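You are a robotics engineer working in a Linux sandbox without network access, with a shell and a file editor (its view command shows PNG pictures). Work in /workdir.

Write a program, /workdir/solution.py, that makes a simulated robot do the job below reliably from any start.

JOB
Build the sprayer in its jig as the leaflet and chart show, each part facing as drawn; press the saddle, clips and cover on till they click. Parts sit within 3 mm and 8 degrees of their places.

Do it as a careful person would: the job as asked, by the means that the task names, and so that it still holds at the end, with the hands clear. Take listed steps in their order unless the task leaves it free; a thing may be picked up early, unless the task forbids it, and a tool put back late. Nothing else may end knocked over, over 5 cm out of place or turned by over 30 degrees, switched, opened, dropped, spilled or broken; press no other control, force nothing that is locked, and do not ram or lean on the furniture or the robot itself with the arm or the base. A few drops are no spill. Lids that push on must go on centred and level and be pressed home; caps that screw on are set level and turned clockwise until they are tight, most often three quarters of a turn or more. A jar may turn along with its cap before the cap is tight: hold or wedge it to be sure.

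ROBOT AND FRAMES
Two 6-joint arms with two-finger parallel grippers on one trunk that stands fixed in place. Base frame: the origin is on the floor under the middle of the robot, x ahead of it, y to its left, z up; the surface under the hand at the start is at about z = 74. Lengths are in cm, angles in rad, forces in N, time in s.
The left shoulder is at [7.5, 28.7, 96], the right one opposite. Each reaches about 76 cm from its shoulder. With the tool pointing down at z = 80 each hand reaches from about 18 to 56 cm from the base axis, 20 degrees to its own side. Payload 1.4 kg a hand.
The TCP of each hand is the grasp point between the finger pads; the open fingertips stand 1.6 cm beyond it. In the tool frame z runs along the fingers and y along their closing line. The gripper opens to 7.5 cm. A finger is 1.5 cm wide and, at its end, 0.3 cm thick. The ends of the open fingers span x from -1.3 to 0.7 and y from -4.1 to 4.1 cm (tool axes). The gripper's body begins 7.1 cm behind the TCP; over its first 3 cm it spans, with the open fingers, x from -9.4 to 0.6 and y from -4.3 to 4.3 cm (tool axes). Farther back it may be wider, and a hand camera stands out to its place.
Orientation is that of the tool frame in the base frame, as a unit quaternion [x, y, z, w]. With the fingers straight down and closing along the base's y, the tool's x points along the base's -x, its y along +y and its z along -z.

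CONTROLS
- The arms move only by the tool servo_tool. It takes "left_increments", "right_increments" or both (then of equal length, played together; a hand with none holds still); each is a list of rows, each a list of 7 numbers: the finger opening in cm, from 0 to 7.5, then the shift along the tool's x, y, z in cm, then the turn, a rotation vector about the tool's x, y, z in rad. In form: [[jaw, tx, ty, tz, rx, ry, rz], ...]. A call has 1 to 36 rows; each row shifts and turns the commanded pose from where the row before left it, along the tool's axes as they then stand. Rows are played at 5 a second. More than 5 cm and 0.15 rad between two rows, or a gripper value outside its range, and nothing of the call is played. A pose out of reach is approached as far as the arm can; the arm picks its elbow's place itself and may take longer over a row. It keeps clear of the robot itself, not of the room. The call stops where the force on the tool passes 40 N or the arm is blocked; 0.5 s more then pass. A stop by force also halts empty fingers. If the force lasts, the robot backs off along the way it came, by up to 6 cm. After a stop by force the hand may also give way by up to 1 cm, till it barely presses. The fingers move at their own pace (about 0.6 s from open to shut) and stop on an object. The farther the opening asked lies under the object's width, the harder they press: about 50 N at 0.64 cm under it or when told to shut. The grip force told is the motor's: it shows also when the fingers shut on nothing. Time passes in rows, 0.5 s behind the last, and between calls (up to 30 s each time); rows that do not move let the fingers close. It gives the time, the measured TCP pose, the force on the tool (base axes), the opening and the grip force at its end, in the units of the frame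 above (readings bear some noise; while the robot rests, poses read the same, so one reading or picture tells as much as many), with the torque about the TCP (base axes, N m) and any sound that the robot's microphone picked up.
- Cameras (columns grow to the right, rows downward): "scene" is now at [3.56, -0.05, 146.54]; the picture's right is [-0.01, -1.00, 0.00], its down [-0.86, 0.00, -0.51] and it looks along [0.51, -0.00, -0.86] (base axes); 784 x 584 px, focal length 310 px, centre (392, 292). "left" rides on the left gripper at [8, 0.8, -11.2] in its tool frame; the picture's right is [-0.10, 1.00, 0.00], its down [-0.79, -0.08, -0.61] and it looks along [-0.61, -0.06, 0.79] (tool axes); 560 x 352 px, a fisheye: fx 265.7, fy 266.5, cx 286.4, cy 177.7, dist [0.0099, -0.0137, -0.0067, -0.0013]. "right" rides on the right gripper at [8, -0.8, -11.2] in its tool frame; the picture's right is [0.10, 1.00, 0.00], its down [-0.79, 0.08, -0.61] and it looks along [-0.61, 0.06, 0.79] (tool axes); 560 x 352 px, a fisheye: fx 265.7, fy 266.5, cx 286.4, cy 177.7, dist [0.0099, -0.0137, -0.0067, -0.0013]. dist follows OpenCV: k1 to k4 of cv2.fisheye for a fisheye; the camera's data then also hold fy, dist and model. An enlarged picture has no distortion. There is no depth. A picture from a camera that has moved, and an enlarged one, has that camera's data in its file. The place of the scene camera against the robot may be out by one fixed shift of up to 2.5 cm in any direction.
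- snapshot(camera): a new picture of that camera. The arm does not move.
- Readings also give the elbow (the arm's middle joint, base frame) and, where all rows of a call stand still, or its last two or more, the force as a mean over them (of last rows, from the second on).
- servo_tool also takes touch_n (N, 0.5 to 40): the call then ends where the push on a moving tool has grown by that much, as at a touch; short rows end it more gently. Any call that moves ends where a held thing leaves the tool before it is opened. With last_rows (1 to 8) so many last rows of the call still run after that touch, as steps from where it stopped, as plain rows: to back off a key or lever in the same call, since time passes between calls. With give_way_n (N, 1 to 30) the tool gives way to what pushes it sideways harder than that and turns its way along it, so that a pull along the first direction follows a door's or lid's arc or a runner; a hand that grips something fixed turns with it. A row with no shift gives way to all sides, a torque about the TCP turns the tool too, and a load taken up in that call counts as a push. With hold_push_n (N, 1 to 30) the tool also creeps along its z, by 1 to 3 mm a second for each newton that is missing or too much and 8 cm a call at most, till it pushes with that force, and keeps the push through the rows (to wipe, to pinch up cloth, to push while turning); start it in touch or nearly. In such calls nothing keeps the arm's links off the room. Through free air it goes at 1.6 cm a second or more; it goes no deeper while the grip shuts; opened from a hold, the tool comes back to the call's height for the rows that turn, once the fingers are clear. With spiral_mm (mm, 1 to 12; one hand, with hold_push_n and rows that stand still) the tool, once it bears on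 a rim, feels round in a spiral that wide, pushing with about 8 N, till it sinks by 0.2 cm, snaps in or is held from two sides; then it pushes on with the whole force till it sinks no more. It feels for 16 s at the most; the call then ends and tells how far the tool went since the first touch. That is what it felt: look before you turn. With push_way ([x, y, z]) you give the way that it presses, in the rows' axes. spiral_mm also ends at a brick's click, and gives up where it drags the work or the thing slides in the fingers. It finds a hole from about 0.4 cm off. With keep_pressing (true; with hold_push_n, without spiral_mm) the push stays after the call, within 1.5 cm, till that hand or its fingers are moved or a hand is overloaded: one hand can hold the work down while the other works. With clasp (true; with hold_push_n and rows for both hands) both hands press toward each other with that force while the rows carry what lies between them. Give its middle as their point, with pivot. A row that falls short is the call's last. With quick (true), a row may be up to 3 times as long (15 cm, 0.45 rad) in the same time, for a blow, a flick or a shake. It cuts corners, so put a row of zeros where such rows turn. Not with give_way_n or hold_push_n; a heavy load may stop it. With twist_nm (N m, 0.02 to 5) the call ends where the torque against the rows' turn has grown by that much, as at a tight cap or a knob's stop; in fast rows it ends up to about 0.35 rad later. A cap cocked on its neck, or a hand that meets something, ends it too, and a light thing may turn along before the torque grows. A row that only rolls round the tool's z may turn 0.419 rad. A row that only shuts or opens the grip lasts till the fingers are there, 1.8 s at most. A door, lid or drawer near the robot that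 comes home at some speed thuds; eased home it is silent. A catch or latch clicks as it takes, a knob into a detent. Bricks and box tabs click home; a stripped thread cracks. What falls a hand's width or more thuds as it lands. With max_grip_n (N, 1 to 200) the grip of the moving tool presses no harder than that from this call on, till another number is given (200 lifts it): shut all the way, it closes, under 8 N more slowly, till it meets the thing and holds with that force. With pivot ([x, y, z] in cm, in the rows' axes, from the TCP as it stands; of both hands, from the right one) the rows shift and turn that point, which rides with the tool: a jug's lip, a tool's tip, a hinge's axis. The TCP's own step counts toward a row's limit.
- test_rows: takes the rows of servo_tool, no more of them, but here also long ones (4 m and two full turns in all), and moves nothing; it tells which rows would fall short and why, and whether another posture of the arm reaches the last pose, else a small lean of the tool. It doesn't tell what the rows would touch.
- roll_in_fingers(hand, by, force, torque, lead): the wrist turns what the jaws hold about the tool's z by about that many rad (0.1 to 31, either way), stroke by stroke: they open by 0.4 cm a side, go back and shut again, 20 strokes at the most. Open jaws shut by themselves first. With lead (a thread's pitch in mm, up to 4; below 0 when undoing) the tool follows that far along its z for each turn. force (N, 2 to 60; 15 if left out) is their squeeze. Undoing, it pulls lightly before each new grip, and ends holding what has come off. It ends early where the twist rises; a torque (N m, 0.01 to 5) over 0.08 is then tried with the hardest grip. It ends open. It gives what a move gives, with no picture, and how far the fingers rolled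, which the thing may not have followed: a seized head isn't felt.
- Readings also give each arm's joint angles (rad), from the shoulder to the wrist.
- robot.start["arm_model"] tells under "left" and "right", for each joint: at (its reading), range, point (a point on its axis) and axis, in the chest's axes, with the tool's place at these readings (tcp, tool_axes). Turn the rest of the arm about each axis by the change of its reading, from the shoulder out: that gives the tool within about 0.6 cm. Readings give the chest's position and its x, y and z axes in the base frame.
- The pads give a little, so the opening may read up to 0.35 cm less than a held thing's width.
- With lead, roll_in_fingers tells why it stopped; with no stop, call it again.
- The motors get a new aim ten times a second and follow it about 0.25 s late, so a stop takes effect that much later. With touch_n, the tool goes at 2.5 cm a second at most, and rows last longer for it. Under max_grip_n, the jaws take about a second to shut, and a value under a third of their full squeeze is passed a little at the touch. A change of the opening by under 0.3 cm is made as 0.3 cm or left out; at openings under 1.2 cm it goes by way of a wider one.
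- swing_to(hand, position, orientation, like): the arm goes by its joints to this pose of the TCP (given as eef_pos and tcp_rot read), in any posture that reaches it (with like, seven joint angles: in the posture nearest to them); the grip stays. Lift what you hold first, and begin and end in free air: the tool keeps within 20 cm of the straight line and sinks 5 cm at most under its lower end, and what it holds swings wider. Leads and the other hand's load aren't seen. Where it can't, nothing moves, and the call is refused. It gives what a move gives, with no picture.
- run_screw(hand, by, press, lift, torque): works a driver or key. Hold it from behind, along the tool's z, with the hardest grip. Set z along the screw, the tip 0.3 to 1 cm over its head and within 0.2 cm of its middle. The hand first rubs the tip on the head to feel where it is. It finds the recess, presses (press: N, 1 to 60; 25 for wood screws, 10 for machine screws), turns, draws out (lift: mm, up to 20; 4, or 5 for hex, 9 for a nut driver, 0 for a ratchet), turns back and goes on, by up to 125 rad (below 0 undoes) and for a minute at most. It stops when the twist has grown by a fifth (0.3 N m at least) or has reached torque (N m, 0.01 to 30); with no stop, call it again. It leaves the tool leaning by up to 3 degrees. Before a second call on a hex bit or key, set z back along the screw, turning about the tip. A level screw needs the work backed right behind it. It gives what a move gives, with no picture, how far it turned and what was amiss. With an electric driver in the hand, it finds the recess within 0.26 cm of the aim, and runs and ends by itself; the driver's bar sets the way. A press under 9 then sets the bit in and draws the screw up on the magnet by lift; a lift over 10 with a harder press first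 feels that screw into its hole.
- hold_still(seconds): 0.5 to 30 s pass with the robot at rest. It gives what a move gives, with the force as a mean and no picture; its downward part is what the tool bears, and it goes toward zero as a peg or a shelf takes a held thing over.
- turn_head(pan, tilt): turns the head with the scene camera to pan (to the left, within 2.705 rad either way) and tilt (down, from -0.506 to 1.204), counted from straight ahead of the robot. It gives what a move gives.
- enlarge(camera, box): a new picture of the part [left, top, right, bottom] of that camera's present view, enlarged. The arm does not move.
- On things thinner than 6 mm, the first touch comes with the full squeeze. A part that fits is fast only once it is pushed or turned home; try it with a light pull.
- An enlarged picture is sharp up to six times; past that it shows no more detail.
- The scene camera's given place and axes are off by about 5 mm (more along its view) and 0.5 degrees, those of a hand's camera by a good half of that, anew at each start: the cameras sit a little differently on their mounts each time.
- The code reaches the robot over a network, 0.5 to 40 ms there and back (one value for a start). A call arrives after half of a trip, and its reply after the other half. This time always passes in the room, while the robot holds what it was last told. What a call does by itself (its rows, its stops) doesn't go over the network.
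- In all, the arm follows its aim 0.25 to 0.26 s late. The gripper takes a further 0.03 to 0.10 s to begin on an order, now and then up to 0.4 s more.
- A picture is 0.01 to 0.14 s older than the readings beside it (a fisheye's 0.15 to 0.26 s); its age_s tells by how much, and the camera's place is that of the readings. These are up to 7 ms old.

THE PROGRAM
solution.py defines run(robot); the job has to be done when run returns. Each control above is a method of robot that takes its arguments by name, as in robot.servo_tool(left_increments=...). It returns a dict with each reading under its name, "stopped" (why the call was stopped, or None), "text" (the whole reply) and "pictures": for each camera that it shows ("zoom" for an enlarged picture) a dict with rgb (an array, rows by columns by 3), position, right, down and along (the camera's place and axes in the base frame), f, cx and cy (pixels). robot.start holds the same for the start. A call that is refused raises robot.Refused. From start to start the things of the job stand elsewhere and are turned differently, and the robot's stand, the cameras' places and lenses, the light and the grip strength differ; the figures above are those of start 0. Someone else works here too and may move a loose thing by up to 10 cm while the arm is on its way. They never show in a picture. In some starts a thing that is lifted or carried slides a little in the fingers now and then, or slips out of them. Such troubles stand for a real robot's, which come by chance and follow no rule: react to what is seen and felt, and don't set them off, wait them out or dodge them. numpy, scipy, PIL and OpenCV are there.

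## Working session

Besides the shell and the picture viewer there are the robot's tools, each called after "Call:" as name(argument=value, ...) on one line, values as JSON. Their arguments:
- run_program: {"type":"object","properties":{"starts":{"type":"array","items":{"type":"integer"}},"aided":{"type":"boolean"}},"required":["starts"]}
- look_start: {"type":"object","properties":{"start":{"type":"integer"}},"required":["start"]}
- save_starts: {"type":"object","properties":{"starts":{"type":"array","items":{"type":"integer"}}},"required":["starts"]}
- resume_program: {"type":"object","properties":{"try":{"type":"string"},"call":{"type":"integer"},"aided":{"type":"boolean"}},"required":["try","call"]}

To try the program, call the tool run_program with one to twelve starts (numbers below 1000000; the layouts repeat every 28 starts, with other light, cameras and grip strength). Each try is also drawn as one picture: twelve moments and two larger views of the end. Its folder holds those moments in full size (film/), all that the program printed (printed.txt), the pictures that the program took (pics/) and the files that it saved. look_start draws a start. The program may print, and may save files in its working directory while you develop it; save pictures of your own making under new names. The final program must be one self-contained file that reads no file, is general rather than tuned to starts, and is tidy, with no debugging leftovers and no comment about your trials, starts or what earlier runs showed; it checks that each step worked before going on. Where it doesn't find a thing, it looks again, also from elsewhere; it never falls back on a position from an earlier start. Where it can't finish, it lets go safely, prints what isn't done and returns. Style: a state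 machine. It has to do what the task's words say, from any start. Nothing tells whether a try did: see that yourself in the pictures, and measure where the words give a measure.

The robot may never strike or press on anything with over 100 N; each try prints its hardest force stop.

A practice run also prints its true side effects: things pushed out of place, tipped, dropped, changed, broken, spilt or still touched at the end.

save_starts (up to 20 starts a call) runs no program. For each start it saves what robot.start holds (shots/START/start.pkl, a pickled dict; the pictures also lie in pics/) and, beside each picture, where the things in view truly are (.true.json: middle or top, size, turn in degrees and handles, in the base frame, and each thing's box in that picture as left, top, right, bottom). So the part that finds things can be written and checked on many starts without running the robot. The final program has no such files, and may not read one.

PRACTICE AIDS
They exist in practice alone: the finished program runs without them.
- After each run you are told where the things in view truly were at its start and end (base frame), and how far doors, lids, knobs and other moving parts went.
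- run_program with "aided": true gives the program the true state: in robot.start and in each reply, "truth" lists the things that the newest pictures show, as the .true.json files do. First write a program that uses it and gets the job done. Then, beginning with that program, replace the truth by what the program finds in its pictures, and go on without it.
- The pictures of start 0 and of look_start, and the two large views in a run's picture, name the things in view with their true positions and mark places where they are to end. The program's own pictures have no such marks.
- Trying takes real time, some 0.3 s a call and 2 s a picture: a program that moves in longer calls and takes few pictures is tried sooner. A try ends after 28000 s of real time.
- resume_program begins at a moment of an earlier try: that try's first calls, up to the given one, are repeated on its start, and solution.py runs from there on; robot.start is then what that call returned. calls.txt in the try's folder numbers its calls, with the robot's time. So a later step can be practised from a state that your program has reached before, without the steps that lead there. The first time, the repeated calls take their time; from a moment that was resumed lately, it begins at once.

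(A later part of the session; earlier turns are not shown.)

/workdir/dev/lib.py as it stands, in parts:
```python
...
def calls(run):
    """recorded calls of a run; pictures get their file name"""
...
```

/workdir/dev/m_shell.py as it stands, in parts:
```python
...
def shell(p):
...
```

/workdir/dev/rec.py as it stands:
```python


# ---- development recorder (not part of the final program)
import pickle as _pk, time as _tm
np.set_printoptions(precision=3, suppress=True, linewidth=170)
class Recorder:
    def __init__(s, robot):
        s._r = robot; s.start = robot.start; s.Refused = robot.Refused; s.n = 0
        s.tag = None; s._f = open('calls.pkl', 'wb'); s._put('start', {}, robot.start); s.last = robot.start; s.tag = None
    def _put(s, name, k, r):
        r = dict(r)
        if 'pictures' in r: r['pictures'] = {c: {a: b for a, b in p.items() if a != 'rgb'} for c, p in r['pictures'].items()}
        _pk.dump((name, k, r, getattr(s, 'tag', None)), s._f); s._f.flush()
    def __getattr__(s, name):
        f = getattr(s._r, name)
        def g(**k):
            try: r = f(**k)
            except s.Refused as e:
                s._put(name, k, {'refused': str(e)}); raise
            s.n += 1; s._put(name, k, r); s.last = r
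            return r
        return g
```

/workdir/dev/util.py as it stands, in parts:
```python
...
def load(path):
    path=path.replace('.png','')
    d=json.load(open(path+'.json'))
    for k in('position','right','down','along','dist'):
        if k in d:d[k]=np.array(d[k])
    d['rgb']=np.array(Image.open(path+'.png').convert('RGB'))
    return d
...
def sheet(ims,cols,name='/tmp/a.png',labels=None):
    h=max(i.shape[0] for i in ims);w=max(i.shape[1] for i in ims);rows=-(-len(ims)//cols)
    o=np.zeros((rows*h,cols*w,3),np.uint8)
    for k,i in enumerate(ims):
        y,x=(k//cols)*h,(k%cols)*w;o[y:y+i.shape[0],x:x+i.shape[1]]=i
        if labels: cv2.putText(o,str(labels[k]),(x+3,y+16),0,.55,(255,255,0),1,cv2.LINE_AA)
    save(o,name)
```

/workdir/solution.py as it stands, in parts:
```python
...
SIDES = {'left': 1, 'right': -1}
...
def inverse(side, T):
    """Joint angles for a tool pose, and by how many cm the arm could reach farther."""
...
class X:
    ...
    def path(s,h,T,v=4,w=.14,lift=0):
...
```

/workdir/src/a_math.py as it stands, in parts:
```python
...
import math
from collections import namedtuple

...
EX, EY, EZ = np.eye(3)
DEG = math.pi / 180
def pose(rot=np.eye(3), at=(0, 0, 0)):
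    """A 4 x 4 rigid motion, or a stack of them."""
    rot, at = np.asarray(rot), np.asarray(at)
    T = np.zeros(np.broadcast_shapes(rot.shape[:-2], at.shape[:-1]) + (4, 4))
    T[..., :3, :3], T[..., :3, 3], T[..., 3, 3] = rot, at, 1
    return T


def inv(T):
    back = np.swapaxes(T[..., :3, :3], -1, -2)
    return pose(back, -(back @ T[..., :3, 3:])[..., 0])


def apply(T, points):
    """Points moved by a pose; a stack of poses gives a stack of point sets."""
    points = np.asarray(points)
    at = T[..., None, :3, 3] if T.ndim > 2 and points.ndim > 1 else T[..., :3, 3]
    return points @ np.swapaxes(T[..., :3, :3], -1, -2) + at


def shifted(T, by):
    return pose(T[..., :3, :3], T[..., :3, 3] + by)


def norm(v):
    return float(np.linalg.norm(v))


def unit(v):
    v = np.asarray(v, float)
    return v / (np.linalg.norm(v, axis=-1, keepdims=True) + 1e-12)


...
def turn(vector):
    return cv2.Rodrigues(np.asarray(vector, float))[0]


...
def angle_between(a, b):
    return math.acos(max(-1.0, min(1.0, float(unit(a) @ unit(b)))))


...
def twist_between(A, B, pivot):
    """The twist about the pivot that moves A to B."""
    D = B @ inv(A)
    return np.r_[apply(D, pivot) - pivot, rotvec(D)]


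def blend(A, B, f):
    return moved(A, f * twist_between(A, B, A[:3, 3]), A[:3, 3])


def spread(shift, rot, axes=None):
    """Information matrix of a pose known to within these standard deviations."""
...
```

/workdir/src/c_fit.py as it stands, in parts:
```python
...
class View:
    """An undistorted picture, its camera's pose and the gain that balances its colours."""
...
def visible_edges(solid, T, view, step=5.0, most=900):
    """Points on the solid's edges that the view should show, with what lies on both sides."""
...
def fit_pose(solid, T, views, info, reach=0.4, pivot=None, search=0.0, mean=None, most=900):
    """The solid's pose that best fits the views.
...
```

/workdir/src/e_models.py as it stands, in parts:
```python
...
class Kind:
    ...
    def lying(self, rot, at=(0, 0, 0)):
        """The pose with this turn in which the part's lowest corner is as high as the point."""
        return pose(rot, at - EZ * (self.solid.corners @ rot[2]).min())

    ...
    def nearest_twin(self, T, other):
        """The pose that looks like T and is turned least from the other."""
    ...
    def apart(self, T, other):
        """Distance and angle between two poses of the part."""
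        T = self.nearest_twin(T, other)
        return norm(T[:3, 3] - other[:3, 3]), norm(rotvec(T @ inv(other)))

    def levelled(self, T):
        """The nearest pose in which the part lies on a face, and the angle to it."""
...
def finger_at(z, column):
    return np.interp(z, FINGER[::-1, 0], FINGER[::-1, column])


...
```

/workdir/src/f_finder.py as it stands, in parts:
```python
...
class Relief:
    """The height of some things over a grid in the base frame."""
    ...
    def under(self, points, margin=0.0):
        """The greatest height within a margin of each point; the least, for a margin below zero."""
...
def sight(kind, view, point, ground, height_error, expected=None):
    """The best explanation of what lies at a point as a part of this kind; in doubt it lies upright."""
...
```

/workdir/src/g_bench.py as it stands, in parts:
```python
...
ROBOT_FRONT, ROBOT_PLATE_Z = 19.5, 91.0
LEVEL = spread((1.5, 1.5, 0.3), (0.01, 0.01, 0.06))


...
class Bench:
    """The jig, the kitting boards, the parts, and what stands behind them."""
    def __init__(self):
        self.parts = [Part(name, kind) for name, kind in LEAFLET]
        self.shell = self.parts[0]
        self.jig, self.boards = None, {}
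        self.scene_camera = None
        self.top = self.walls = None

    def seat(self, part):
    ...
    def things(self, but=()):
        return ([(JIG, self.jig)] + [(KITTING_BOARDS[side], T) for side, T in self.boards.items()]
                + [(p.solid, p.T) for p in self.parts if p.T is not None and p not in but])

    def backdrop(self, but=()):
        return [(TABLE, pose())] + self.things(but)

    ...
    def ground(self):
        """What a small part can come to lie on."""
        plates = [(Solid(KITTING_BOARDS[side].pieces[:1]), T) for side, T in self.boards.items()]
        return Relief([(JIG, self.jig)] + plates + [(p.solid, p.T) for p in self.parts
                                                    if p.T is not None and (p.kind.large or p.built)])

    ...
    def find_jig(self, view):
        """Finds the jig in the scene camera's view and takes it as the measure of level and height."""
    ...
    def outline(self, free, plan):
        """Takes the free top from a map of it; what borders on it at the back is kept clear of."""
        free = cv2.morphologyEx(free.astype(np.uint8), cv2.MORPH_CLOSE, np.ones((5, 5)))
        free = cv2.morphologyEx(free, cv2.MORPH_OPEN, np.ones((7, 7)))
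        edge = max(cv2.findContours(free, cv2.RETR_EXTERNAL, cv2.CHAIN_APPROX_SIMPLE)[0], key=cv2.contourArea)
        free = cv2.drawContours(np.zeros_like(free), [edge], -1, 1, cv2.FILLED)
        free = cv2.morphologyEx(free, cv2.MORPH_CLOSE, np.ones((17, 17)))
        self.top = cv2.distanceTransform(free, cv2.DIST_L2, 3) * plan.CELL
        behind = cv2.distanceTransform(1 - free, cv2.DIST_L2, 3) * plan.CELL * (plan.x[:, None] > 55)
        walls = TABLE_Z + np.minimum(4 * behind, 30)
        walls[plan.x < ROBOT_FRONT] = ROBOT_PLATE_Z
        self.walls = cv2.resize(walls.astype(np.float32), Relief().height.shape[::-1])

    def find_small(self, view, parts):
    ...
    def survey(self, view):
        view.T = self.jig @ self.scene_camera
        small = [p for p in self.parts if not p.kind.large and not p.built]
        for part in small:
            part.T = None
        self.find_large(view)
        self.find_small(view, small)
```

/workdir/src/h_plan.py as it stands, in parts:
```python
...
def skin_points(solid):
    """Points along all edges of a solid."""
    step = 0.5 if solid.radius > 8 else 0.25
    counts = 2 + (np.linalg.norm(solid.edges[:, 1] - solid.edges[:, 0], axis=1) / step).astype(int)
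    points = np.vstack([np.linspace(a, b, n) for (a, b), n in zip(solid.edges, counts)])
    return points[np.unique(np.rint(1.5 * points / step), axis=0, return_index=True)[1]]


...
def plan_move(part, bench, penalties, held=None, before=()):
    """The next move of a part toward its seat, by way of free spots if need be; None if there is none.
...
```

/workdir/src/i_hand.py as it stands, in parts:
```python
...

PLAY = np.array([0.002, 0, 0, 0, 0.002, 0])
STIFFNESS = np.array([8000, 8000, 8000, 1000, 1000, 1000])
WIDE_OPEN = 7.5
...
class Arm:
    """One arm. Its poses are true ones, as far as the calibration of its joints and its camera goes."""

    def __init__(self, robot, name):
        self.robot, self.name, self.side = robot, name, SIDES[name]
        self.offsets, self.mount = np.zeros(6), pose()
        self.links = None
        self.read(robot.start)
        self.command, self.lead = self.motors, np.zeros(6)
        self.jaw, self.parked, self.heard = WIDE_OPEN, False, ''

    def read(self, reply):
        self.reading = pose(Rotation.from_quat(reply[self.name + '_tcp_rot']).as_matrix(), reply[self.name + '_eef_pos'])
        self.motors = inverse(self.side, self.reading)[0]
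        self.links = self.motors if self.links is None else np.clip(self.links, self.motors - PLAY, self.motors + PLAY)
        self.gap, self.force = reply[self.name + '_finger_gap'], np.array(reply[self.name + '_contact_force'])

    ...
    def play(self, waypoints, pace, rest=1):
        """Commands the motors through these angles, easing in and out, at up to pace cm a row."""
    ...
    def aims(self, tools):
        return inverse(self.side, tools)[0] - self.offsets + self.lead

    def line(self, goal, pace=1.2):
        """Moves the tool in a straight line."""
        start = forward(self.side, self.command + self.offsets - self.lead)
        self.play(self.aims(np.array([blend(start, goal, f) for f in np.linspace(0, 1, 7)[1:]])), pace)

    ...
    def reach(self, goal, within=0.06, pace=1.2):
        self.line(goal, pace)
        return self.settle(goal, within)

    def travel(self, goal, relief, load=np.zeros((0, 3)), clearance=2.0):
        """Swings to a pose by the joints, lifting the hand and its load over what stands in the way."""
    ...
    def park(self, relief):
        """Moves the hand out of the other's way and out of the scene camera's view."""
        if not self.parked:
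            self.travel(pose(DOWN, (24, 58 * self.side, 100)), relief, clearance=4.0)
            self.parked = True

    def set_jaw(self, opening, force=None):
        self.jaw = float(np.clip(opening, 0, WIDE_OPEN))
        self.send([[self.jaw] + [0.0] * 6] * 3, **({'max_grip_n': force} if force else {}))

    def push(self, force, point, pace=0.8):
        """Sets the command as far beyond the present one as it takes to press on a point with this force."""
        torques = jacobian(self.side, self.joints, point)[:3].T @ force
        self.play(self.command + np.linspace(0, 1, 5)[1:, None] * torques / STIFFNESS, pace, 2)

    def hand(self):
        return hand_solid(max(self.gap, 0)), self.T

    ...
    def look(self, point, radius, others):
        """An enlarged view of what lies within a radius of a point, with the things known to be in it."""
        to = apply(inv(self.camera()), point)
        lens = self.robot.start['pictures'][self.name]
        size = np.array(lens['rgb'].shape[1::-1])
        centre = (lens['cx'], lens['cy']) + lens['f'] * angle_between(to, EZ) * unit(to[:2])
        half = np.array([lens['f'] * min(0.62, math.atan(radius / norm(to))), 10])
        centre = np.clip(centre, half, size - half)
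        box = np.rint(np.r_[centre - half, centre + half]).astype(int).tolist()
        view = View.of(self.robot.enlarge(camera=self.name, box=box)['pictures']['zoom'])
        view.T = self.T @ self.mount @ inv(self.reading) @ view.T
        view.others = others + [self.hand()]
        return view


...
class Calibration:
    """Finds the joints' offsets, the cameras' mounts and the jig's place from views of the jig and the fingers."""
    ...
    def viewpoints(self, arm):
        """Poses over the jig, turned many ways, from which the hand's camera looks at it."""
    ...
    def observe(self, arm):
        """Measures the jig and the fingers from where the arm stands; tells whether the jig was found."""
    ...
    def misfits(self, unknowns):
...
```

```bash
cd /workdir; python3 - <<'EOF'
import re
s=open('src/g_bench.py').read()
s=s.replace("LEVEL = spread((1.5, 1.5, 0.3), (0.01, 0.01, 0.06))\n","")
s=s.replace("""        self.top = self.walls = None
""","""        self.top, self.walls = None, Relief().height
        self.walls[:round((ROBOT_FRONT - Relief.LOW[0]) / Relief.CELL)] = ROBOT_PLATE_Z
""")
s=s.replace("""        return ([(JIG, self.jig)] + [(KITTING_BOARDS""","""        return ([(JIG, self.jig)] * (self.jig is not None) + [(KITTING_BOARDS""")
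s=s.replace("""        walls = TABLE_Z + np.minimum(4 * behind, 30)
        walls[plan.x < ROBOT_FRONT] = ROBOT_PLATE_Z
        self.walls = cv2.resize(walls.astype(np.float32), Relief().height.shape[::-1])
""","""        walls = (TABLE_Z + np.minimum(4 * behind, 30)).astype(np.float32)
        self.walls = np.maximum(self.walls, cv2.resize(walls, self.walls.shape[::-1]))
""")
open('src/g_bench.py','w').write(s)
EOF
cat > src/j_job.py <<'EOF'


# ---------------------------------------------------------------- the job

GRIP_FORCE = 30


def backed_off(tool, by, up=0.0):
    return shifted(tool, up * EZ - by * tool[:3, 2])


def grip_depth(part, grip):
    """How far the tool has to back off till its fingers are clear of the part."""
    points = apply(inv(grip), skin_points(part.solid))
    near = (np.abs(points[:, 1]) < 4.5) & (points[:, 0] < 1.0) & (points[:, 0] > finger_at(points[:, 2], 1) - 0.4)
    return TIP + 0.5 - points[near, 2].min(initial=0.0)


class Job:
    """The state machine. Each state is a method that returns the next state."""

    def __init__(self, robot):
        self.robot, self.bench = robot, Bench()
        self.arms = {side: Arm(robot, name) for name, side in SIDES.items()}
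        self.part, self.before = None, ()
        self.move = self.arm = self.grip = self.target = None
        self.penalties, self.tries = {}, Counter()

    def run(self, state):
        while state is not None:
            checkpoint(self, state)  #dev
            try:
                state = state()
            except Stopped as stop:
                note('STOPPED', stop, self.robot.last['text'][:300])  #dev
                state = self.give_up

    def allowed(self, what, times):
        """Counts a try at something for the present part, and tells whether it is still within its number."""
        self.tries[self.part and self.part.name, what] += 1
        return self.tries[self.part and self.part.name, what] <= times

    def overview(self):
        """A sharp picture of the whole table, with both hands out of the way."""
        relief = self.bench.relief()
        for arm in self.arms.values():
            arm.park(relief)
        wide = self.robot.snapshot(camera='scene')['pictures']['scene']
        size = np.array(wide['rgb'].shape[1::-1])
        corners = [[size / 2 + np.array([(i, j), (i + 1, j + 1)]) * size * wide['f'] / 1760 for i in range(-2, 2)]
                   for j in (-1, 0)]
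        tiles = [[self.robot.enlarge(camera='scene', box=box.ravel().tolist())['pictures']['zoom'] for box in row]
                 for row in corners]
        view = View.of(dict(tiles[0][0], rgb=np.vstack([np.hstack([tile['rgb'] for tile in row]) for row in tiles])))
        view.T = View.of(wide).T
        return view

    def set_up(self):
        bench = self.bench
        self.robot.turn_head(pan=0.0, tilt=1.0)
        view = self.overview()
        if not bench.find_jig(view):
            return self.give_up
        calibration = Calibration(self.arms, bench)
        for arm in self.arms.values():
            arm.jaw, found = 4.0, 0
            for T in calibration.viewpoints(arm):
                if found < 7:
                    arm.travel(T, bench.relief(), clearance=3.0)
                    found += calibration.observe(arm)
                    note('cal', arm.name, found, len(calibration.finger_views), bench.jig[:2, 3], np.abs(calibration.misfits(calibration.unknowns)).max())  #dev
            arm.park(bench.relief())
        note('calibration', calibration.unknowns[:12], calibration.unknowns[12:], (calibration.misfits(calibration.unknowns) ** 2).sum(1).round())  #dev
        bench.survey(view)
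        note_bench(self, view)  #dev
        return self.choose

    def choose(self):
        bench = self.bench
        todo = [part for part in bench.parts if not part.built]
        if not todo:
            return self.finish
        self.part, self.before = todo[0], ()
        if self.part is bench.shell:
            room = Relief([(SHELL.solid, bench.seat(bench.shell))])
            for i, part in enumerate(todo[1:-1], 1):
                if part.T is not None and (room.under(apply(part.T, part.solid.corners), 2.5) > TABLE_Z + 0.1).any():
                    self.part, self.before = part, todo[:i]
                    break
        return self.search if self.part.T is None else self.plan

    def search(self):
        if not self.allowed('search', 4):
            return self.give_up
        view = self.overview()
        self.bench.survey(view)
        note_bench(self, view)  #dev
        return self.choose

    def plan(self):
        if not self.allowed('plan', 12):
            return self.give_up
        self.move = plan_move(self.part, self.bench, self.penalties.get(self.part.name, 0), before=self.before)
        note_move(self)  #dev
        if self.move is None:
            return self.search
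        self.arm, self.grip, self.target = self.arms[self.move.side], self.move.grip, self.move.target
        return self.approach

    def sighted(self, T, search):
        """Where the hand's camera sees the loose part that should be at T; None if it isn't near."""
        part, arm, bench = self.part, self.arm, self.bench
        if part.kind.large:
            view = arm.look(blend(arm.T, T, 0.5)[:3, 3], 13, bench.backdrop([part]))
            fit = fit_pose(part.solid, T, [view], spread((0.6, 0.6, 0.2), (0.01, 0.01, 0.04)), 0.4, search=search)
            seen = Sighting(fit.score, fit.T)
        else:
            view = arm.look(T[:3, 3], 2 * part.kind.reach + 1.5, bench.backdrop([part]))
            seen = sight(part.kind, view, T[:3, 3], bench.ground(), 0.15, T)
        note_fit(self, 'sight', view, part, T, seen.T, seen.quality)  #dev
        return part.kind.nearest_twin(seen.T, T) if seen.quality > 0.3 else None

    def approach(self):
        part, arm, bench, source = self.part, self.arm, self.bench, self.move.source
        relief, depth = bench.relief(), grip_depth(part, self.grip)
        self.arms[-arm.side].park(relief)
        arm.jaw = min(WIDE_OPEN, self.move.width + 2 * PICK_SPARE)
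        arm.travel(backed_off(source @ self.grip, depth + 2.5, 1.0), relief)
        for last in (False, True):
            seen = self.sighted(source, 1.0)
            if seen is None:
                part.T = None
                return self.search
            shift, angle = part.kind.apart(seen, self.move.source)
            part.T = source = seen
            if shift > 0.7 or angle > 0.2:
                return self.plan
            arm.reach(backed_off(source @ self.grip, 0 if last else depth), 0.08)
        return self.grasp

    def grasp(self):
        part, arm = self.part, self.arm
        self.grip = inv(part.kind.nearest_twin(part.T, self.move.source)) @ arm.T
        arm.set_jaw(0, GRIP_FORCE)
        note('gap', arm.gap, self.move.width, 'F', arm.force)  #dev
        if not -0.5 < arm.gap - self.move.width < 0.3:
            return self.let_go
        arm.line(shifted(arm.T, 2.5 * EZ))
        return self.carry if self.measure_grip(self.look_at_load(), 0.6) else self.let_go

    def held(self):
        return self.arm.T @ inv(self.grip)

    def look_at_load(self):
        part, arm = self.part, self.arm
        middle = blend(arm.T, self.held(), 0.5 if part.kind.large else 1)[:3, 3]
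        return arm.look(middle, 13 if part.kind.large else max(4.5, part.kind.reach + 1.5), self.bench.backdrop([part]))

    def measure_grip(self, view, search=0.0):
        """Measures how the part lies in the fingers, and tells whether it is there."""
        part, arm, T = self.part, self.arm, self.held()
        info = spread((0.15, 0.08, 0.15), (0.04, 0.1, 0.04), arm.T)
        fit = fit_pose(part.solid, T, [view], info, 0.3, arm.T[:3, 3], search)
        note_fit(self, 'held', view, part, T, fit.T, fit.score)  #dev
        if fit.score > 0.35:
            self.grip = inv(fit.T) @ arm.T
        return fit.score > 0.35

    def measure_target(self, view):
        """Measures where the seat is, as this arm sees it."""
        bench = self.bench
        base, T = (bench.shell, bench.shell.T) if bench.shell.built else (None, bench.jig)
        solid, others = SHELL.solid if base else JIG, view.others
        view.others = [thing for thing in others if thing[0] is not solid] + [(self.part.solid, self.held())]
        expected = self.target @ inv(self.move.target) @ T
        fit = fit_pose(solid, expected, [view], spread(0.3, 0.01), 0.25, self.arm.T[:3, 3], 0.4)
        note_fit(self, 'base', view, base, expected, fit.T, fit.score, solid)  #dev
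        view.others = others
        if fit.score > 0.3:
            self.target = fit.T @ inv(T) @ self.move.target
        return fit.score > 0.3

    def carry(self):
        part, arm = self.part, self.arm
        rise = part.kind.entry + 1.5 if self.move.seats else 1.5
        arm.travel(shifted(self.target, rise * EZ) @ self.grip, self.bench.relief([part]),
                   apply(inv(self.grip), skin_points(part.solid)[::3]))
        return self.align if self.move.seats else self.put_down

    def align(self):
        """Brings the part just over the mouth of its seat."""
        part, arm = self.part, self.arm
        rise = 0.3 + max(0.0, self.bench.seat(part)[2, 3] + part.kind.entry - self.move.target[2, 3])
        for _ in range(6):
            view = self.look_at_load()
            if not (self.measure_grip(view, 0.3) and self.measure_target(view)):
                return self.give_up
            goal = shifted(self.target, rise * EZ)
            error = twist_between(self.held(), part.kind.nearest_twin(goal, self.held()), goal[:3, 3])
            note('align', error[:3], error[3:] / DEG)  #dev
            if norm(error[:2]) < 0.06 and abs(error[2]) < 0.3 and norm(error[3:]) * part.kind.reach < 0.1:
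                break
            arm.reach(goal @ self.grip, 0.04)
        return self.insert

    def insert(self):
        part, arm = self.part, self.arm
        goal = self.target @ self.grip
        arm.line(shifted(goal, -0.2 * EZ), 0.5)
        note('down', twist_between(arm.T, goal, goal[:3, 3]), arm.force)  #dev
        for _ in range(3):
            short = arm.T[2, 3] - goal[2, 3]
            if short > 0.05:
                arm.push(-1.5 * EZ, arm.T[:3, 3])
                note('push', twist_between(arm.T, goal, goal[:3, 3]), arm.force)  #dev
        view = self.look_at_load()
        self.measure_grip(view, 0.3)
        self.measure_target(view)
        note('inserted', twist_between(self.held(), part.kind.nearest_twin(self.target, self.held()), self.target[:3, 3]))  #dev
        return self.release

    def put_down(self):
        part, arm = self.part, self.arm
        if not self.measure_grip(self.look_at_load(), 0.3):
            return self.give_up
        T = part.kind.nearest_twin(self.target @ self.move.grip @ inv(self.grip), self.target)
        level = part.kind.levelled(T)[0] if part.kind.levelled(self.target)[1] < 0.05 else T
        floor = apply(self.target, part.solid.corners)[:, 2].min()
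        goal = part.kind.lying(level[:3, :3], (*level[:2, 3], floor)) @ inv(T) @ self.target @ self.move.grip
        arm.reach(shifted(goal, 0.5 * EZ), 0.15)
        arm.line(shifted(goal, -0.2 * EZ), 0.5)
        note('down', twist_between(arm.T, goal, goal[:3, 3]), arm.force)  #dev
        return self.release

    def release(self):
        part, arm = self.part, self.arm
        part.T, tool = self.held(), arm.T
        arm.lead = arm.command + arm.offsets - arm.joints
        arm.lead = np.clip(arm.lead, -LAG, LAG)
        arm.play(arm.aims(tool), 1.0, 0)
        arm.set_jaw(self.move.width + 2 * (RELEASE_SPARE if self.move.seats else PICK_SPARE))
        note('released', arm.gap, twist_between(tool, arm.T, tool[:3, 3]))  #dev
        depth = grip_depth(part, self.grip)
        arm.line(backed_off(tool, depth), 0.8)
        arm.line(backed_off(tool, depth + 1.5, 1.0))
        return self.check if self.move.seats else self.relocate

    def relocate(self):
        part = self.part
        part.T = self.sighted(part.T, 1.0)
        return self.choose

    def let_go(self):
        arm = self.arm
        tool = arm.T
        arm.set_jaw(max(arm.gap, self.move.width) + 2 * PICK_SPARE)
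        arm.line(backed_off(tool, 4, 1.0))
        self.part.T = None
        return self.search

    def check(self):
        part, arm, bench = self.part, self.arm, self.bench
        seat = bench.seat(part)
        view = arm.look(blend(arm.T, seat, 0.7 if part.kind.large else 1)[:3, 3], 14 if part.kind.large else 5, bench.backdrop([part]))
        fit = fit_pose(part.solid, part.T, [view], spread(0.2, 0.06), 0.3, search=0.5)
        note_fit(self, 'placed', view, part, part.T, fit.T, fit.score)  #dev
        self.grip = inv(fit.T) @ arm.T
        self.measure_target(view)
        part.T = self.move.target @ inv(self.target) @ fit.T
        note('CHECK', part.name, twist_between(seat, part.kind.nearest_twin(part.T, seat), seat[:3, 3]))  #dev
        part.built = True
        if part is not bench.shell:
            part.T = seat
        return self.choose

    def finish(self):
        for arm in self.arms.values():
            arm.park(self.bench.relief())

    def give_up(self):
        print('Not done:', ', '.join(part.name for part in self.bench.parts if not part.built))


def run(robot):
    robot = Recorder(robot)  #dev
    if resumed(robot): return  #dev
    job = Job(robot)
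    job.run(job.set_up)
EOF
sed -i 's/^from collections import namedtuple/from collections import Counter, namedtuple/' src/a_math.py
sed -i 's/^PLAY = np.array(\[0.002, 0, 0, 0, 0.002, 0\])/PLAY = np.array([0.002, 0, 0, 0, 0.002, 0])\nLAG = np.array([0.003, 0.008, 0.008, 0.008, 0.008, 0.005])/' src/i_hand.py
cat > dev/notes.py <<'EOF'


# ---- development notes (not part of the final program)
import os as _os, io as _io, json as _js, glob as _gl
cv2.setNumThreads(1)
_OPT = _js.load(open('/workdir/dev/opt.json'))
_T0 = _tm.time()
def _fmt(a):
    if isinstance(a, np.ndarray): return '[' + ' '.join(('%.2f' if abs(a).max() > .09 else '%.3f') % x for x in a.ravel()) + ']'
    return '%.2f' % a if isinstance(a, float) else str(a)
def note(*a):
    with open('log.txt', 'a') as f: print('   ', *map(_fmt, a), file=f)
def _named():
    return {id(v): k for k, v in globals().items() if isinstance(v, (Kind, Solid, type))}
class _P(_pk.Pickler):
    def persistent_id(s, o):
        return 'robot' if isinstance(o, Recorder) else s.names.get(id(o))
class _U(_pk.Unpickler):
    def persistent_load(s, k): return s.robot if k == 'robot' else globals()[k]
def checkpoint(job, state):
    import zlib
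    r = job.robot
    with open('log.txt', 'a') as f:
        print('%d t=%.0f real=%.0f %s %s' % (r.n, r.t, _tm.time() - _T0, state.__name__, job.part.name if job.part else ''), file=f)
    _os.makedirs('states', exist_ok=True)
    b = _io.BytesIO(); p = _P(b); p.names = _named()
    p.names.update({id(k.solid): n + '.solid' for n, k in globals().items() if isinstance(k, Kind)})
    p.dump((job, state.__name__, {h: {k: v for k, v in q.items()} for h, q in r.start['pictures'].items() if h != 'scene'} if 0 else None))
    name = 'states/%05d.pkl' % r.n
    if not _os.path.exists(name): open(name, 'wb').write(zlib.compress(b.getvalue(), 1))
    stop = _OPT.get('stop')
    if stop and state.__name__ == 'choose' and any(p.built and p.name == stop for p in job.bench.parts): raise SystemExit
    if _os.path.exists('/workdir/dev/halt'): raise SystemExit
def load_state(path, robot):
    import zlib
    u = _U(_io.BytesIO(zlib.decompress(open(path, 'rb').read()))); u.robot = robot
    u.persistent_load = lambda k: robot if k == 'robot' else eval(k, globals())
    return u.load()
def resumed(robot):
    try:
        if robot.start['t'] == 0:
            job = Job(robot); job.run(job.set_up)
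        else:
            run, n = _OPT['resume']; robot.n = n
            job, state, _ = load_state('/workdir/runs/%s/states/%05d.pkl' % (run, n), robot)
            exec(_OPT.get('patch', ''), globals(), dict(job=job))
            job.run(getattr(job, _OPT.get('state') or state))
    except SystemExit:
        print('halted')
    print('calls', robot.n, 'sim', robot.t, 'real', round(_tm.time() - _T0))
    return True
def _draw(view, things):
    im = np.clip((view.raw * np.float32(view.gain) / 255) ** .8 * 255, 0, 255).astype(np.uint8)
    for s, T, col in things:
        for p in visible_edges(s, T, view, step=3, most=4000).pixels:
            u, v = np.round(p).astype(int)
            if 0 <= u < im.shape[1] and 0 <= v < im.shape[0]: im[v, u] = col
    return im
def _save(name, im):
    _os.makedirs('ov', exist_ok=True); cv2.imwrite('ov/%s.jpg' % name, im[..., ::-1], [1, 92])
def note_fit(job, what, view, part, A, B, score, solid=None):
    solid = solid or part.solid
    if B is None: note(what, 'NONE'); _save('%05d_%s' % (job.robot.n, what), _draw(view, [])); return
    if part is not None and not part.kind.large: B = part.kind.nearest_twin(B, A)
    H = job.arm.T; d = twist_between(A, B, H[:3, 3] if solid.radius > 8 else A[:3, 3])
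    if what == 'held': d = np.r_[d[:3] @ H[:3, :3], d[3:] @ H[:3, :3]]
    note(job.robot.n, what, score, d[:3], (d[3:] / DEG).round(1))
    _save('%05d_%s' % (job.robot.n, what), _draw(view, [(solid, B, (255, 0, 255)), (*job.arm.hand(), (0, 255, 255))]))
def note_bench(job, view):
    b = job.bench
    note('survey: jig', b.jig[:2, 3], 'boards', list(b.boards), 'missing', [p.name for p in b.parts if p.T is None])
    view.others = []
    _save('%05d_survey' % job.robot.n, cv2.resize(_draw(view, [(s, T, (255, 0, 255)) for s, T in b.things()]), None, fx=.6, fy=.6, interpolation=cv2.INTER_AREA))
def _desc(side, T):
    q, s = inverse(side, T)
    return '%s t%.0f az%.0f r%.0f sl%.1f' % (_fmt(T[:3, 3]), angle_between(T[:3, 2], -EZ) / DEG, math.atan2(T[1, 2], T[0, 2]) / DEG, abs(math.asin(T[2, 1])) / DEG, s)
def note_move(job):
    m = job.move
    if m is None: return note('NO PLAN')
    note('LR'[m.side < 0], 'w%.1f c%.1f' % (m.width, m.cost), _desc(m.side, m.source @ m.grip), '->', _desc(m.side, m.target @ m.grip), 'SEAT' if m.seats else '')
EOF
python3 - <<'EOF'
s=open('/workdir/dev/rec.py').read()
s=s.replace("s.n = 0\n","s.n = 0; s.t = robot.start['t']\n").replace("s.last = r\n","s.t = r.get('t', s.t); s.last = r if 't' in r else s.last\n")
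open('/workdir/dev/rec.py','w').write(s)
s=open('/workdir/src/i_hand.py').read()
s=s.replace("""        self.links = None
""","""        lens = robot.start['pictures'][name]
        self.lens = lens['f'], np.array([lens['cx'], lens['cy']]), np.array(lens['rgb'].shape[1::-1])
        self.links = None
""")
s=s.replace("""        lens = self.robot.start['pictures'][self.name]
        size = np.array(lens['rgb'].shape[1::-1])
        centre = (lens['cx'], lens['cy']) + lens['f'] * angle_between(to, EZ) * unit(to[:2])
        half = np.array([lens['f'] * min(0.62, math.atan(radius / norm(to))), 10])
        centre = np.clip(centre, half, size - half)
""","""        f, centre, size = self.lens
        half = np.array([f * min(0.62, math.atan(radius / norm(to))), 10])
        centre = np.clip(centre + f * angle_between(to, EZ) * unit(to[:2]), half, size - half)
""")
open('/workdir/src/i_hand.py','w').write(s)
EOF
cat > dev/mk.sh <<'EOF'
#!/bin/bash
# dev build; usage: mk.sh '{"stop":...}'
cd /workdir
echo "${1:-{\}}" > dev/opt.json
rm -f dev/halt
( echo "import os; os.environ['OMP_NUM_THREADS']=os.environ['OPENBLAS_NUM_THREADS']='1'"; cat src/[a-z]_*.py dev/rec.py dev/notes.py ) > solution.py
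python3 -c "import ast;ast.parse(open('solution.py').read())" && python3 -m pyflakes solution.py 2>/dev/null | head
EOF
dev/mk.sh '{"stop":"pump motor"}'; cat dev/opt.json; python3 -c "
import solution"
```

```text
{"stop":"pump motor"}
```

Call:
run_program(starts=[0], aided=true)

```text
start 0: the program ran to its end; ended at 280 s after 206 calls; force stops 0; side effects: none; picture: runs/012_start0/film.png
truly, at the start (base frame, cm): lower shell middle [58.9, 27.9, 75.8], turned -93.0 degrees; pump motor middle [39.7, 12.3, 75.3], turned 53.0 degrees; water pump middle [33.3, 13.5, 75.7], turned -171.0 degrees; inline filter middle [36.4, 18.2, 75.7], turned -15.0 degrees; inlet valve middle [34.3, 42.0, 75.6], turned -11.0 degrees; lamp board middle [35.7, 30.0, 76.4], turned -90.0 degrees; brass jet middle [35.4, 5.6, 74.8], turned -95.0 degrees; battery cell middle [34.0, 0.0, 74.9], turned -122.0 degrees; control board middle [38.4, -33.2, 76.1], turned -84.0 degrees; charging board middle [41.6, -39.1, 76.1], turned -84.0 degrees; trigger switch middle [57.8, -20.0, 75.1], turned -51.0 degrees; motor saddle middle [42.4, 43.7, 74.6], turned -127.0 degrees; cell clip middle [35.8, -19.1, 74.6], turned 64.0 degrees; cell clip middle [33.2, -10.8, 74.6], turned 110.0 degrees; vented cover middle [56.7, -34.3, 75.3], turned -92.0 degrees; kitting board middle [38.3, 27.5, 75.0], turned -90.0 degrees
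truly, at the end (base frame, cm): lower shell middle [50.8, -2.9, 77.3], turned -89.0 degrees; pump motor middle [56.8, 3.6, 78.0], turned -89.0 degrees; water pump middle [56.8, -1.0, 78.1], turned -90.0 degrees; inline filter middle [36.4, 18.2, 75.7], turned -16.0 degrees; inlet valve middle [34.3, 42.0, 75.6], turned -11.0 degrees; lamp board middle [35.7, 30.0, 76.4], turned -90.0 degrees; brass jet middle [35.4, 5.6, 74.8], turned -95.0 degrees; battery cell middle [34.0, 0.0, 74.9], turned -122.0 degrees; control board middle [38.4, -33.2, 76.1], turned -84.0 degrees; charging board middle [41.6, -39.1, 76.1], turned -84.0 degrees; trigger switch middle [57.8, -20.0, 75.1], turned -51.0 degrees; motor saddle middle [42.4, 43.7, 74.6], turned -127.0 degrees; cell clip middle [35.8, -19.1, 74.6], turned 64.0 degrees; cell clip middle [33.2, -10.8, 74.6], turned 110.0 degrees; vented cover middle [56.7, -34.3, 75.3], turned -92.0 degrees; kitting board middle [38.3, 27.5, 75.0], turned -90.0 degrees
halted
calls 206 sim 279.6 real 293
```

```bash
cd /workdir/runs/012_start0; cat log.txt; cat printed.txt; ls ov | tr '\n' ' '
```

```text
0 t=0 real=0 set_up 
    cal left 1 1 [51.37 -3.32] 0.25
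    cal left 2 2 [51.09 -3.45] 1.33
    cal left 3 3 [50.99 -3.63] 1.40
    cal left 4 4 [50.95 -3.64] 2.14
    cal left 5 5 [50.95 -3.52] 1.98
    cal left 6 6 [50.99 -3.51] 2.15
    cal left 7 7 [50.98 -3.51] 2.36
    cal right 1 8 [50.69 -3.87] 2.37
    cal right 2 9 [50.55 -4.03] 2.36
    cal right 3 10 [50.57 -4.00] 2.58
    cal right 4 11 [50.52 -4.00] 3.52
    cal right 5 12 [50.44 -4.06] 2.48
    cal right 6 13 [50.43 -4.09] 2.66
    cal right 7 14 [50.44 -4.09] 2.56
    calibration [0.02 -0.01 0.01 -0.01 0.00 0.01 -0.13 -0.09 0.12 0.00 -0.00 -0.00] [-0.03 -0.01 0.01 0.05 0.00 0.02 -0.14 -0.01 0.07 0.01 0.00 0.00 -1.10 -0.52 -0.01] [1.00 1.00 5.00 2.00 2.00 6.00 0.00 4.00 5.00 8.00 12.00 7.00 4.00 6.00 0.00 4.00 1.00 9.00 7.00 1.00 2.00 3.00 3.00 1.00 2.00 5.00 3.00 3.00]
    survey: jig [50.44 -4.09] boards [1, -1] missing []
42 t=85 real=91 choose 
42 t=85 real=91 plan lower shell
    L w1.5 c4.1 [58.49 27.83 76.49] t25 az-5 r0 sl6.9 -> [49.54 -3.09 78.13] t22 az-1 r0 sl2.7 SEAT
42 t=85 real=91 approach lower shell
    44 sight 0.83 [-0.14 -0.13 0.15] [0.20 -0.20 -0.00]
    50 sight 0.81 [-0.013 -0.056 0.034] [-0.20 -0.10 -0.10]
54 t=118 real=116 grasp lower shell
    gap 1.45 1.51 F [1.30 0.00 1.10]
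    57 held 0.80 [-0.08 -0.03 -0.10] [-0.80 -0.30 0.10]
57 t=121 real=121 carry lower shell
58 t=125 real=126 align lower shell
    59 held 0.77 [-0.008 0.004 0.020] [-0.00 0.20 -0.10]
    59 base 0.79 [0.10 0.06 0.23] [0.20 0.10 0.00]
    align [0.22 -0.07 -1.09] [0.24 -0.92 0.15]
    67 held 0.77 [0.009 0.001 -0.047] [0.10 -0.10 0.10]
    67 base 0.77 [-0.075 0.007 -0.010] [0.00 0.10 0.00]
    align [-0.11 0.14 -0.34] [0.35 0.33 0.25]
    72 held 0.77 [0.015 -0.034 -0.012] [-0.00 -0.00 -0.10]
    72 base 0.76 [-0.024 -0.047 0.083] [0.20 -0.40 -0.00]
    align [0.044 -0.004 0.073] [0.16 -0.34 -0.02]
72 t=135 real=143 insert lower shell
    down [0.021 0.015 -0.012 0.003 -0.006 -0.001] [-1.80 2.50 -0.70]
    74 held 0.81 [-0.038 0.037 0.031] [0.10 -0.00 -0.00]
    74 base 0.71 [0.10 -0.03 -0.09] [-0.40 0.40 -0.10]
    inserted [0.068 -0.050 -0.088 -0.003 0.001 -0.002]
74 t=138 real=147 release lower shell
    released 1.95 [0.033 -0.004 0.000 -0.000 -0.002 0.001]
78 t=144 real=153 check lower shell
    79 placed 0.81 [-0.067 0.060 -0.007] [-0.20 0.00 -0.10]
    79 base 0.84 [-0.039 0.048 0.016] [-0.00 0.10 0.10]
    CHECK lower shell [-0.10 0.04 0.07 -0.00 -0.00 -0.00]
79 t=144 real=155 choose lower shell
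79 t=144 real=155 plan water pump
    L w3.5 c2.3 [33.58 13.53 77.22] t16 az-83 r0 sl22.4 -> [55.23 -2.08 79.70] t38 az-2 r0 sl4.0 SEAT
79 t=144 real=156 approach water pump
    81 sight 0.79 [-0.33 -0.29 0.18] [2.00 0.80 -0.50]
    87 sight 0.81 [-0.012 -0.024 0.018] [0.40 0.40 -0.20]
90 t=159 real=169 grasp water pump
    gap 3.46 3.50 F [1.50 -1.20 0.20]
    93 held 0.88 [-0.087 0.088 -0.038] [-2.90 -4.80 1.70]
93 t=162 real=174 carry water pump
94 t=166 real=178 align water pump
    95 held 0.79 [0.05 -0.16 -0.02] [0.50 -1.00 0.20]
    95 base 0.74 [0.10 0.07 0.19] [0.000 0.000 -0.000]
    align [0.08 0.09 -1.29] [0.59 0.73 0.41]
    103 held 0.82 [-0.056 0.010 0.002] [0.20 -0.10 0.10]
    103 base 0.77 [0.11 -0.00 0.16] [-0.00 -0.10 0.10]
    align [0.05 -0.14 0.05] [-0.07 -0.28 0.14]
    111 held 0.82 [0.029 -0.013 0.030] [-0.00 0.20 0.00]
    111 base 0.74 [-0.12 -0.07 -0.13] [0.10 0.10 -0.10]
    align [-0.10 -0.01 -0.08] [0.030 -0.057 -0.025]
    119 held 0.82 [-0.004 0.024 -0.021] [0.10 -0.20 -0.10]
    119 base 0.75 [-0.020 0.016 -0.059] [-0.10 0.10 -0.10]
    align [-0.01 0.09 -0.16] [0.07 0.50 0.06]
    127 held 0.83 [-0.010 0.008 0.015] [0.10 -0.00 0.10]
    127 base 0.77 [0.10 0.09 0.12] [0.10 -0.20 0.10]
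    align [0.16 -0.02 0.25] [0.07 -0.40 0.30]
    135 held 0.82 [0.006 0.001 -0.012] [-0.10 -0.10 -0.10]
    135 base 0.75 [-0.009 -0.056 -0.019] [-0.00 0.00 -0.10]
    align [-0.069 -0.051 0.013] [-0.17 0.24 -0.12]
137 t=200 real=224 insert water pump
    down [-0.05 0.06 -0.39 0.00 0.00 0.00] [0.40 -1.10 -0.80]
    push [0.002 0.005 0.067 0.001 0.004 0.003] [0.80 -1.10 1.90]
    140 held 0.75 [-0.08 -0.02 0.11] [-0.30 0.60 -0.10]
    140 base 0.80 [-0.031 -0.042 -0.086] [0.00 0.10 0.10]
    inserted [-0.17 -0.01 0.03 -0.00 -0.00 0.00]
140 t=203 real=229 release water pump
    released 3.94 [0.024 -0.017 0.031 -0.000 -0.000 -0.000]
144 t=210 real=233 check water pump
    145 placed 0.83 [-0.005 0.041 -0.061] [0.40 1.30 -1.00]
    145 base 0.81 [-0.009 0.047 0.013] [-0.000 -0.000 0.000]
    CHECK water pump [0.17 -0.00 -0.10 0.01 0.03 -0.02]
145 t=210 real=234 choose water pump
145 t=210 real=234 plan pump motor
    L w2.7 c6.2 [39.13 11.38 76.65] t25 az24 r12 sl19.9 -> [56.53 2.71 79.68] t23 az-91 r0 sl0.8 SEAT
145 t=210 real=236 approach pump motor
    147 sight 0.71 [-0.09 0.00 -0.27] [0.20 -0.20 0.10]
    154 sight 0.71 [0.03 0.01 0.14] [0.00 -0.00 0.20]
156 t=227 real=245 grasp pump motor
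    gap 2.61 2.70 F [-0.70 1.40 1.20]
    159 held 0.77 [-0.22 0.04 -0.05] [-0.40 -4.30 1.00]
159 t=230 real=248 carry pump motor
161 t=239 real=254 align pump motor
    162 held 0.90 [0.09 -0.20 -0.01] [-0.10 1.60 0.20]
    162 base 0.71 [0.01 -0.02 0.18] [-0.10 0.10 -0.00]
    align [0.07 0.21 -1.37] [0.96 -0.02 0.59]
    170 held 0.83 [0.066 0.018 -0.049] [0.00 0.10 -0.10]
    170 base 0.70 [0.063 0.043 0.056] [0.000 0.000 0.000]
    align [0.30 -0.07 0.30] [-0.064 0.002 -0.001]
    173 held 0.83 [-0.002 0.031 0.020] [0.00 -0.10 -0.00]
    173 base 0.71 [-0.066 -0.090 0.010] [-0.20 0.00 -0.00]
    align [-0.014 -0.071 -0.045] [-0.16 0.00 -0.06]
    181 held 0.82 [-0.032 -0.009 0.010] [0.00 0.10 -0.10]
    181 base 0.72 [0.004 0.029 -0.062] [0.10 -0.10 -0.10]
    align [0.23 -0.04 0.56] [-0.00 -0.00 -0.22]
    189 held 0.83 [-0.006 -0.040 0.021] [0.00 -0.10 -0.10]
    189 base 0.71 [0.034 -0.012 0.064] [-0.10 0.10 0.10]
    align [0.22 -0.07 0.46] [-0.45 0.01 0.13]
    197 held 0.84 [-0.004 0.021 -0.012] [0.00 -0.10 -0.00]
    197 base 0.71 [-0.09 0.16 -0.37] [0.10 0.10 0.00]
    align [0.01 0.01 0.20] [-0.27 0.01 -0.08]
197 t=267 real=282 insert pump motor
    down [-0.12 -0.03 -0.13 -0.00 0.00 -0.00] [3.10 -1.40 2.30]
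    push [-0.09 -0.04 -0.10 0.00 0.01 -0.00] [3.20 -1.00 2.40]
    push [-0.13 -0.03 -0.02 -0.00 -0.00 0.00] [0.00 -0.20 3.50]
    201 held 0.81 [0.009 -0.001 -0.025] [-0.000 0.000 0.000]
    201 base 0.70 [0.19 0.02 0.20] [-0.00 0.70 0.10]
    inserted [0.04 -0.02 0.16 -0.00 0.00 0.00]
201 t=272 real=287 release pump motor
    released 3.10 [-0.05 -0.14 0.12 -0.01 0.00 -0.01]
205 t=280 real=291 check pump motor
    206 placed 0.89 [-0.20 -0.01 -0.27] [0.40 -0.00 1.40]
    206 base 0.71 [-0.29 -0.01 0.11] [-0.00 -0.30 0.50]
    CHECK pump motor [0.01 0.01 -0.24 0.01 -0.00 0.01]
206 t=280 real=293 choose pump motor
halted
calls 206 sim 279.6 real 293
00042_survey.jpg 00044_sight.jpg 00050_sight.jpg 00057_held.jpg 00059_base.jpg 00059_held.jpg 00067_base.jpg 00067_held.jpg 00072_base.jpg 00072_held.jpg 00074_base.jpg 00074_held.jpg 00079_base.jpg 00079_placed.jpg 00081_sight.jpg 00087_sight.jpg 00093_held.jpg 00095_base.jpg 00095_held.jpg 00103_base.jpg 00103_held.jpg 00111_base.jpg 00111_held.jpg 00119_base.jpg 00119_held.jpg 00127_base.jpg 00127_held.jpg 00135_base.jpg 00135_held.jpg 00140_base.jpg 00140_held.jpg 00145_base.jpg 00145_placed.jpg 00147_sight.jpg 00154_sight.jpg 00159_held.jpg 00162_base.jpg 00162_held.jpg 00170_base.jpg 00170_held.jpg 00173_base.jpg 00173_held.jpg 00181_base.jpg 00181_held.jpg 00189_base.jpg 00189_held.jpg 00197_base.jpg 00197_held.jpg 00201_base.jpg 00201_held.jpg 00206_base.jpg 00206_placed.jpg 
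```

```bash
cd /workdir/dev; cat > ov.py <<'EOF'
import sys,glob,cv2,numpy as np
from util import sheet
run=glob.glob('/workdir/runs/%s*'%sys.argv[1])[0];cols=int(sys.argv[2]);k=float(sys.argv[3]);ims=[];lab=[]
for a in sys.argv[4:]:
    n,_,w=a.partition('_')
    for f in sorted(glob.glob('%s/ov/%05d_%s*'%(run,int(n),w)))[-1:]:
        ims.append(cv2.resize(cv2.imread(f)[...,::-1],None,fx=k,fy=k,interpolation=cv2.INTER_AREA));lab.append(f.split('/')[-1][:-4].lstrip('0'))
sheet(ims,cols,labels=lab)
EOF
python3 ov.py 012 3 1 72_base 93_held 135_base 162_held 197_base 206_base
```

```text
(no output)
```

View /tmp/a.png

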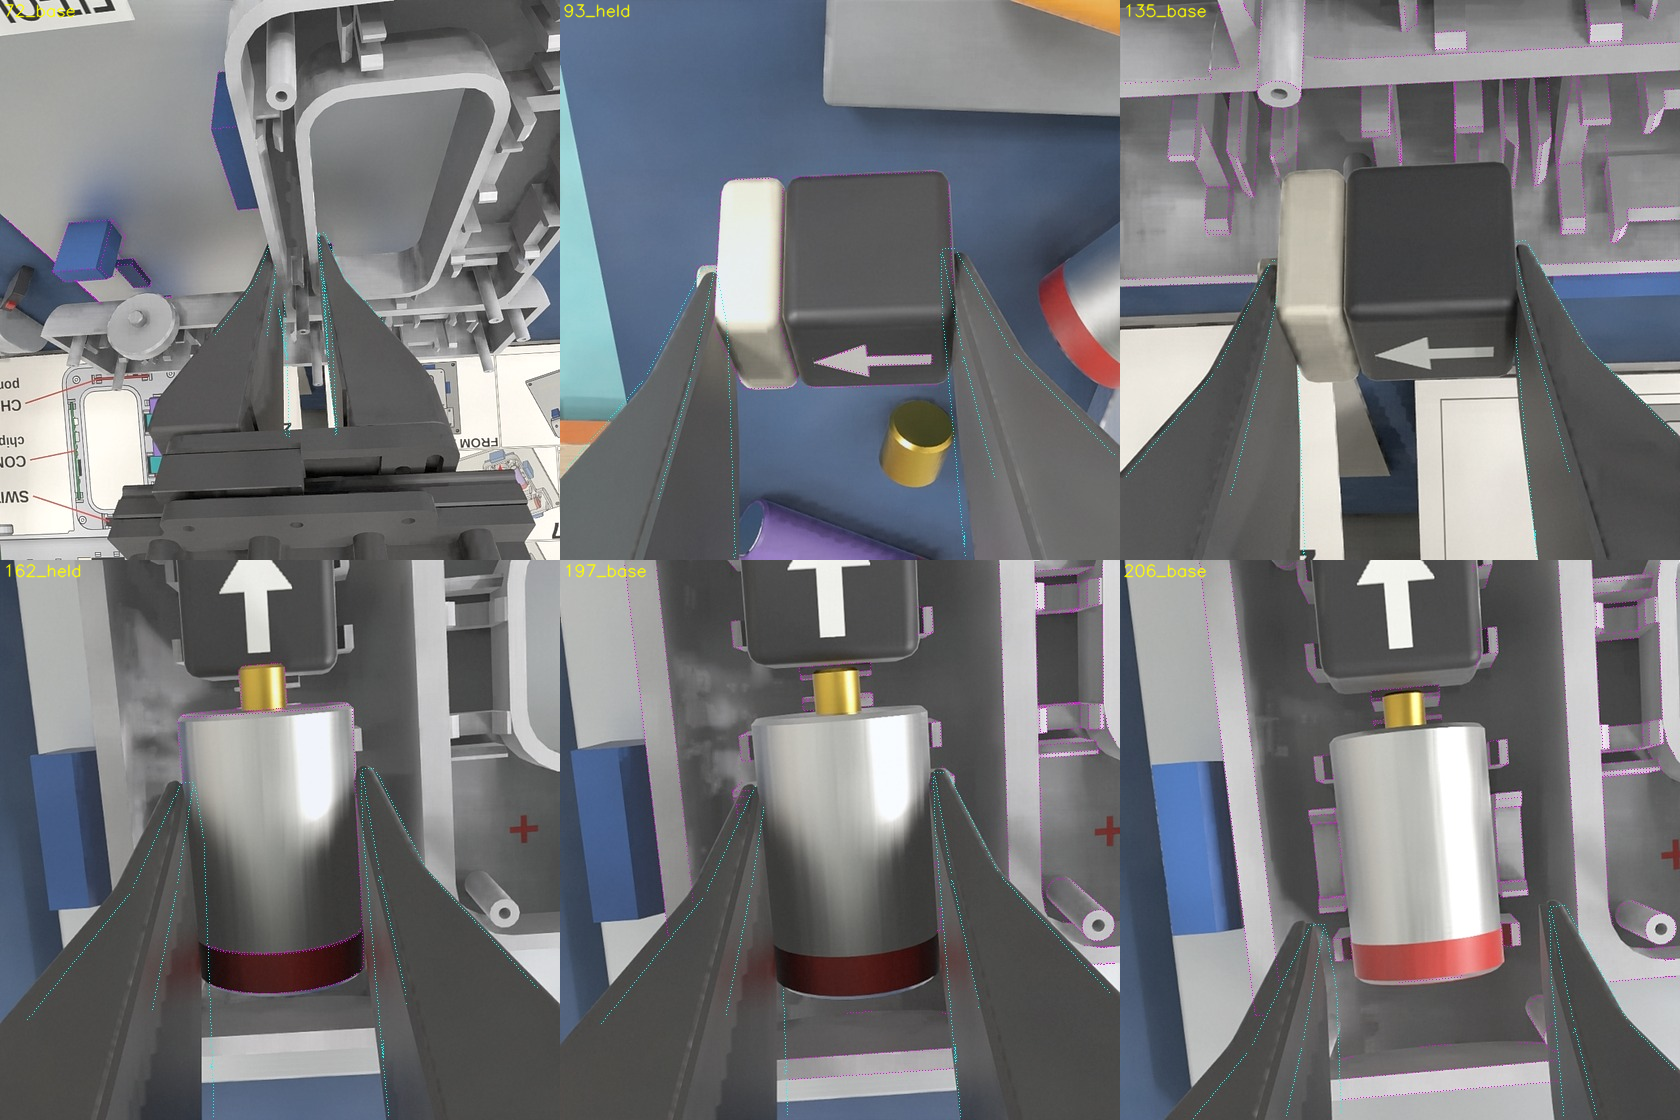

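```bash
cd /workdir/dev; cat > t_seq.py <<'EOF'
import sys;sys.path.insert(0,'/workdir/dev')
from lib import *
def cmds(run):
    L=calls(run);C={};out=[]
    for n,(name,k,r,t) in enumerate(L):
        for h in SIDES:
            if name=='start': C[h]=pose(Rotation.from_quat(r[h+'_tcp_rot']).as_matrix(),r[h+'_eef_pos'])
            if h+'_increments' in k:
                for row in k[h+'_increments']: C[h]=C[h]@pose(turn(row[4:]),row[1:4])
                H=pose(Rotation.from_quat(r[h+'_tcp_rot']).as_matrix(),r[h+'_eef_pos'])
                if r['stopped']:C[h]=H
                out.append((n,h,C[h],H,r,len(k[h+'_increments'])))
    return out
if __name__=='__main__':
  run=_g.glob('/workdir/runs/%s*'%sys.argv[1])[0].split('/')[-1];pc=pq=None
  for n,h,C,H,r,m in cmds(run):
    c,q=inverse(SIDES[h],C)[0],inverse(SIDES[h],H)[0]
    if any(int(a)<=n<=int(b) for a,b in zip(sys.argv[2::2],sys.argv[3::2])):
        print(n,m,'dcmd',(C-pC)[:3,3].round(2),'dpos',(H-pH)[:3,3].round(2),'lag',(C-H)[:3,3].round(2),'| dc',((c-pc)*1e3).round().astype(int),'lagq',((c-q)*1e3).round().astype(int))
    pc,pq,pC,pH=c,q,C,H
EOF
python3 t_seq.py 012 96 118 163 197
```

```text
Traceback (most recent call last):
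  File "/workdir/dev/t_seq.py", line 15, in <module>
    run=_g.glob('/workdir/runs/%s*'%sys.argv[1])[0].split('/')[-1];pc=pq=None
        ^^
NameError: name '_g' is not defined
```

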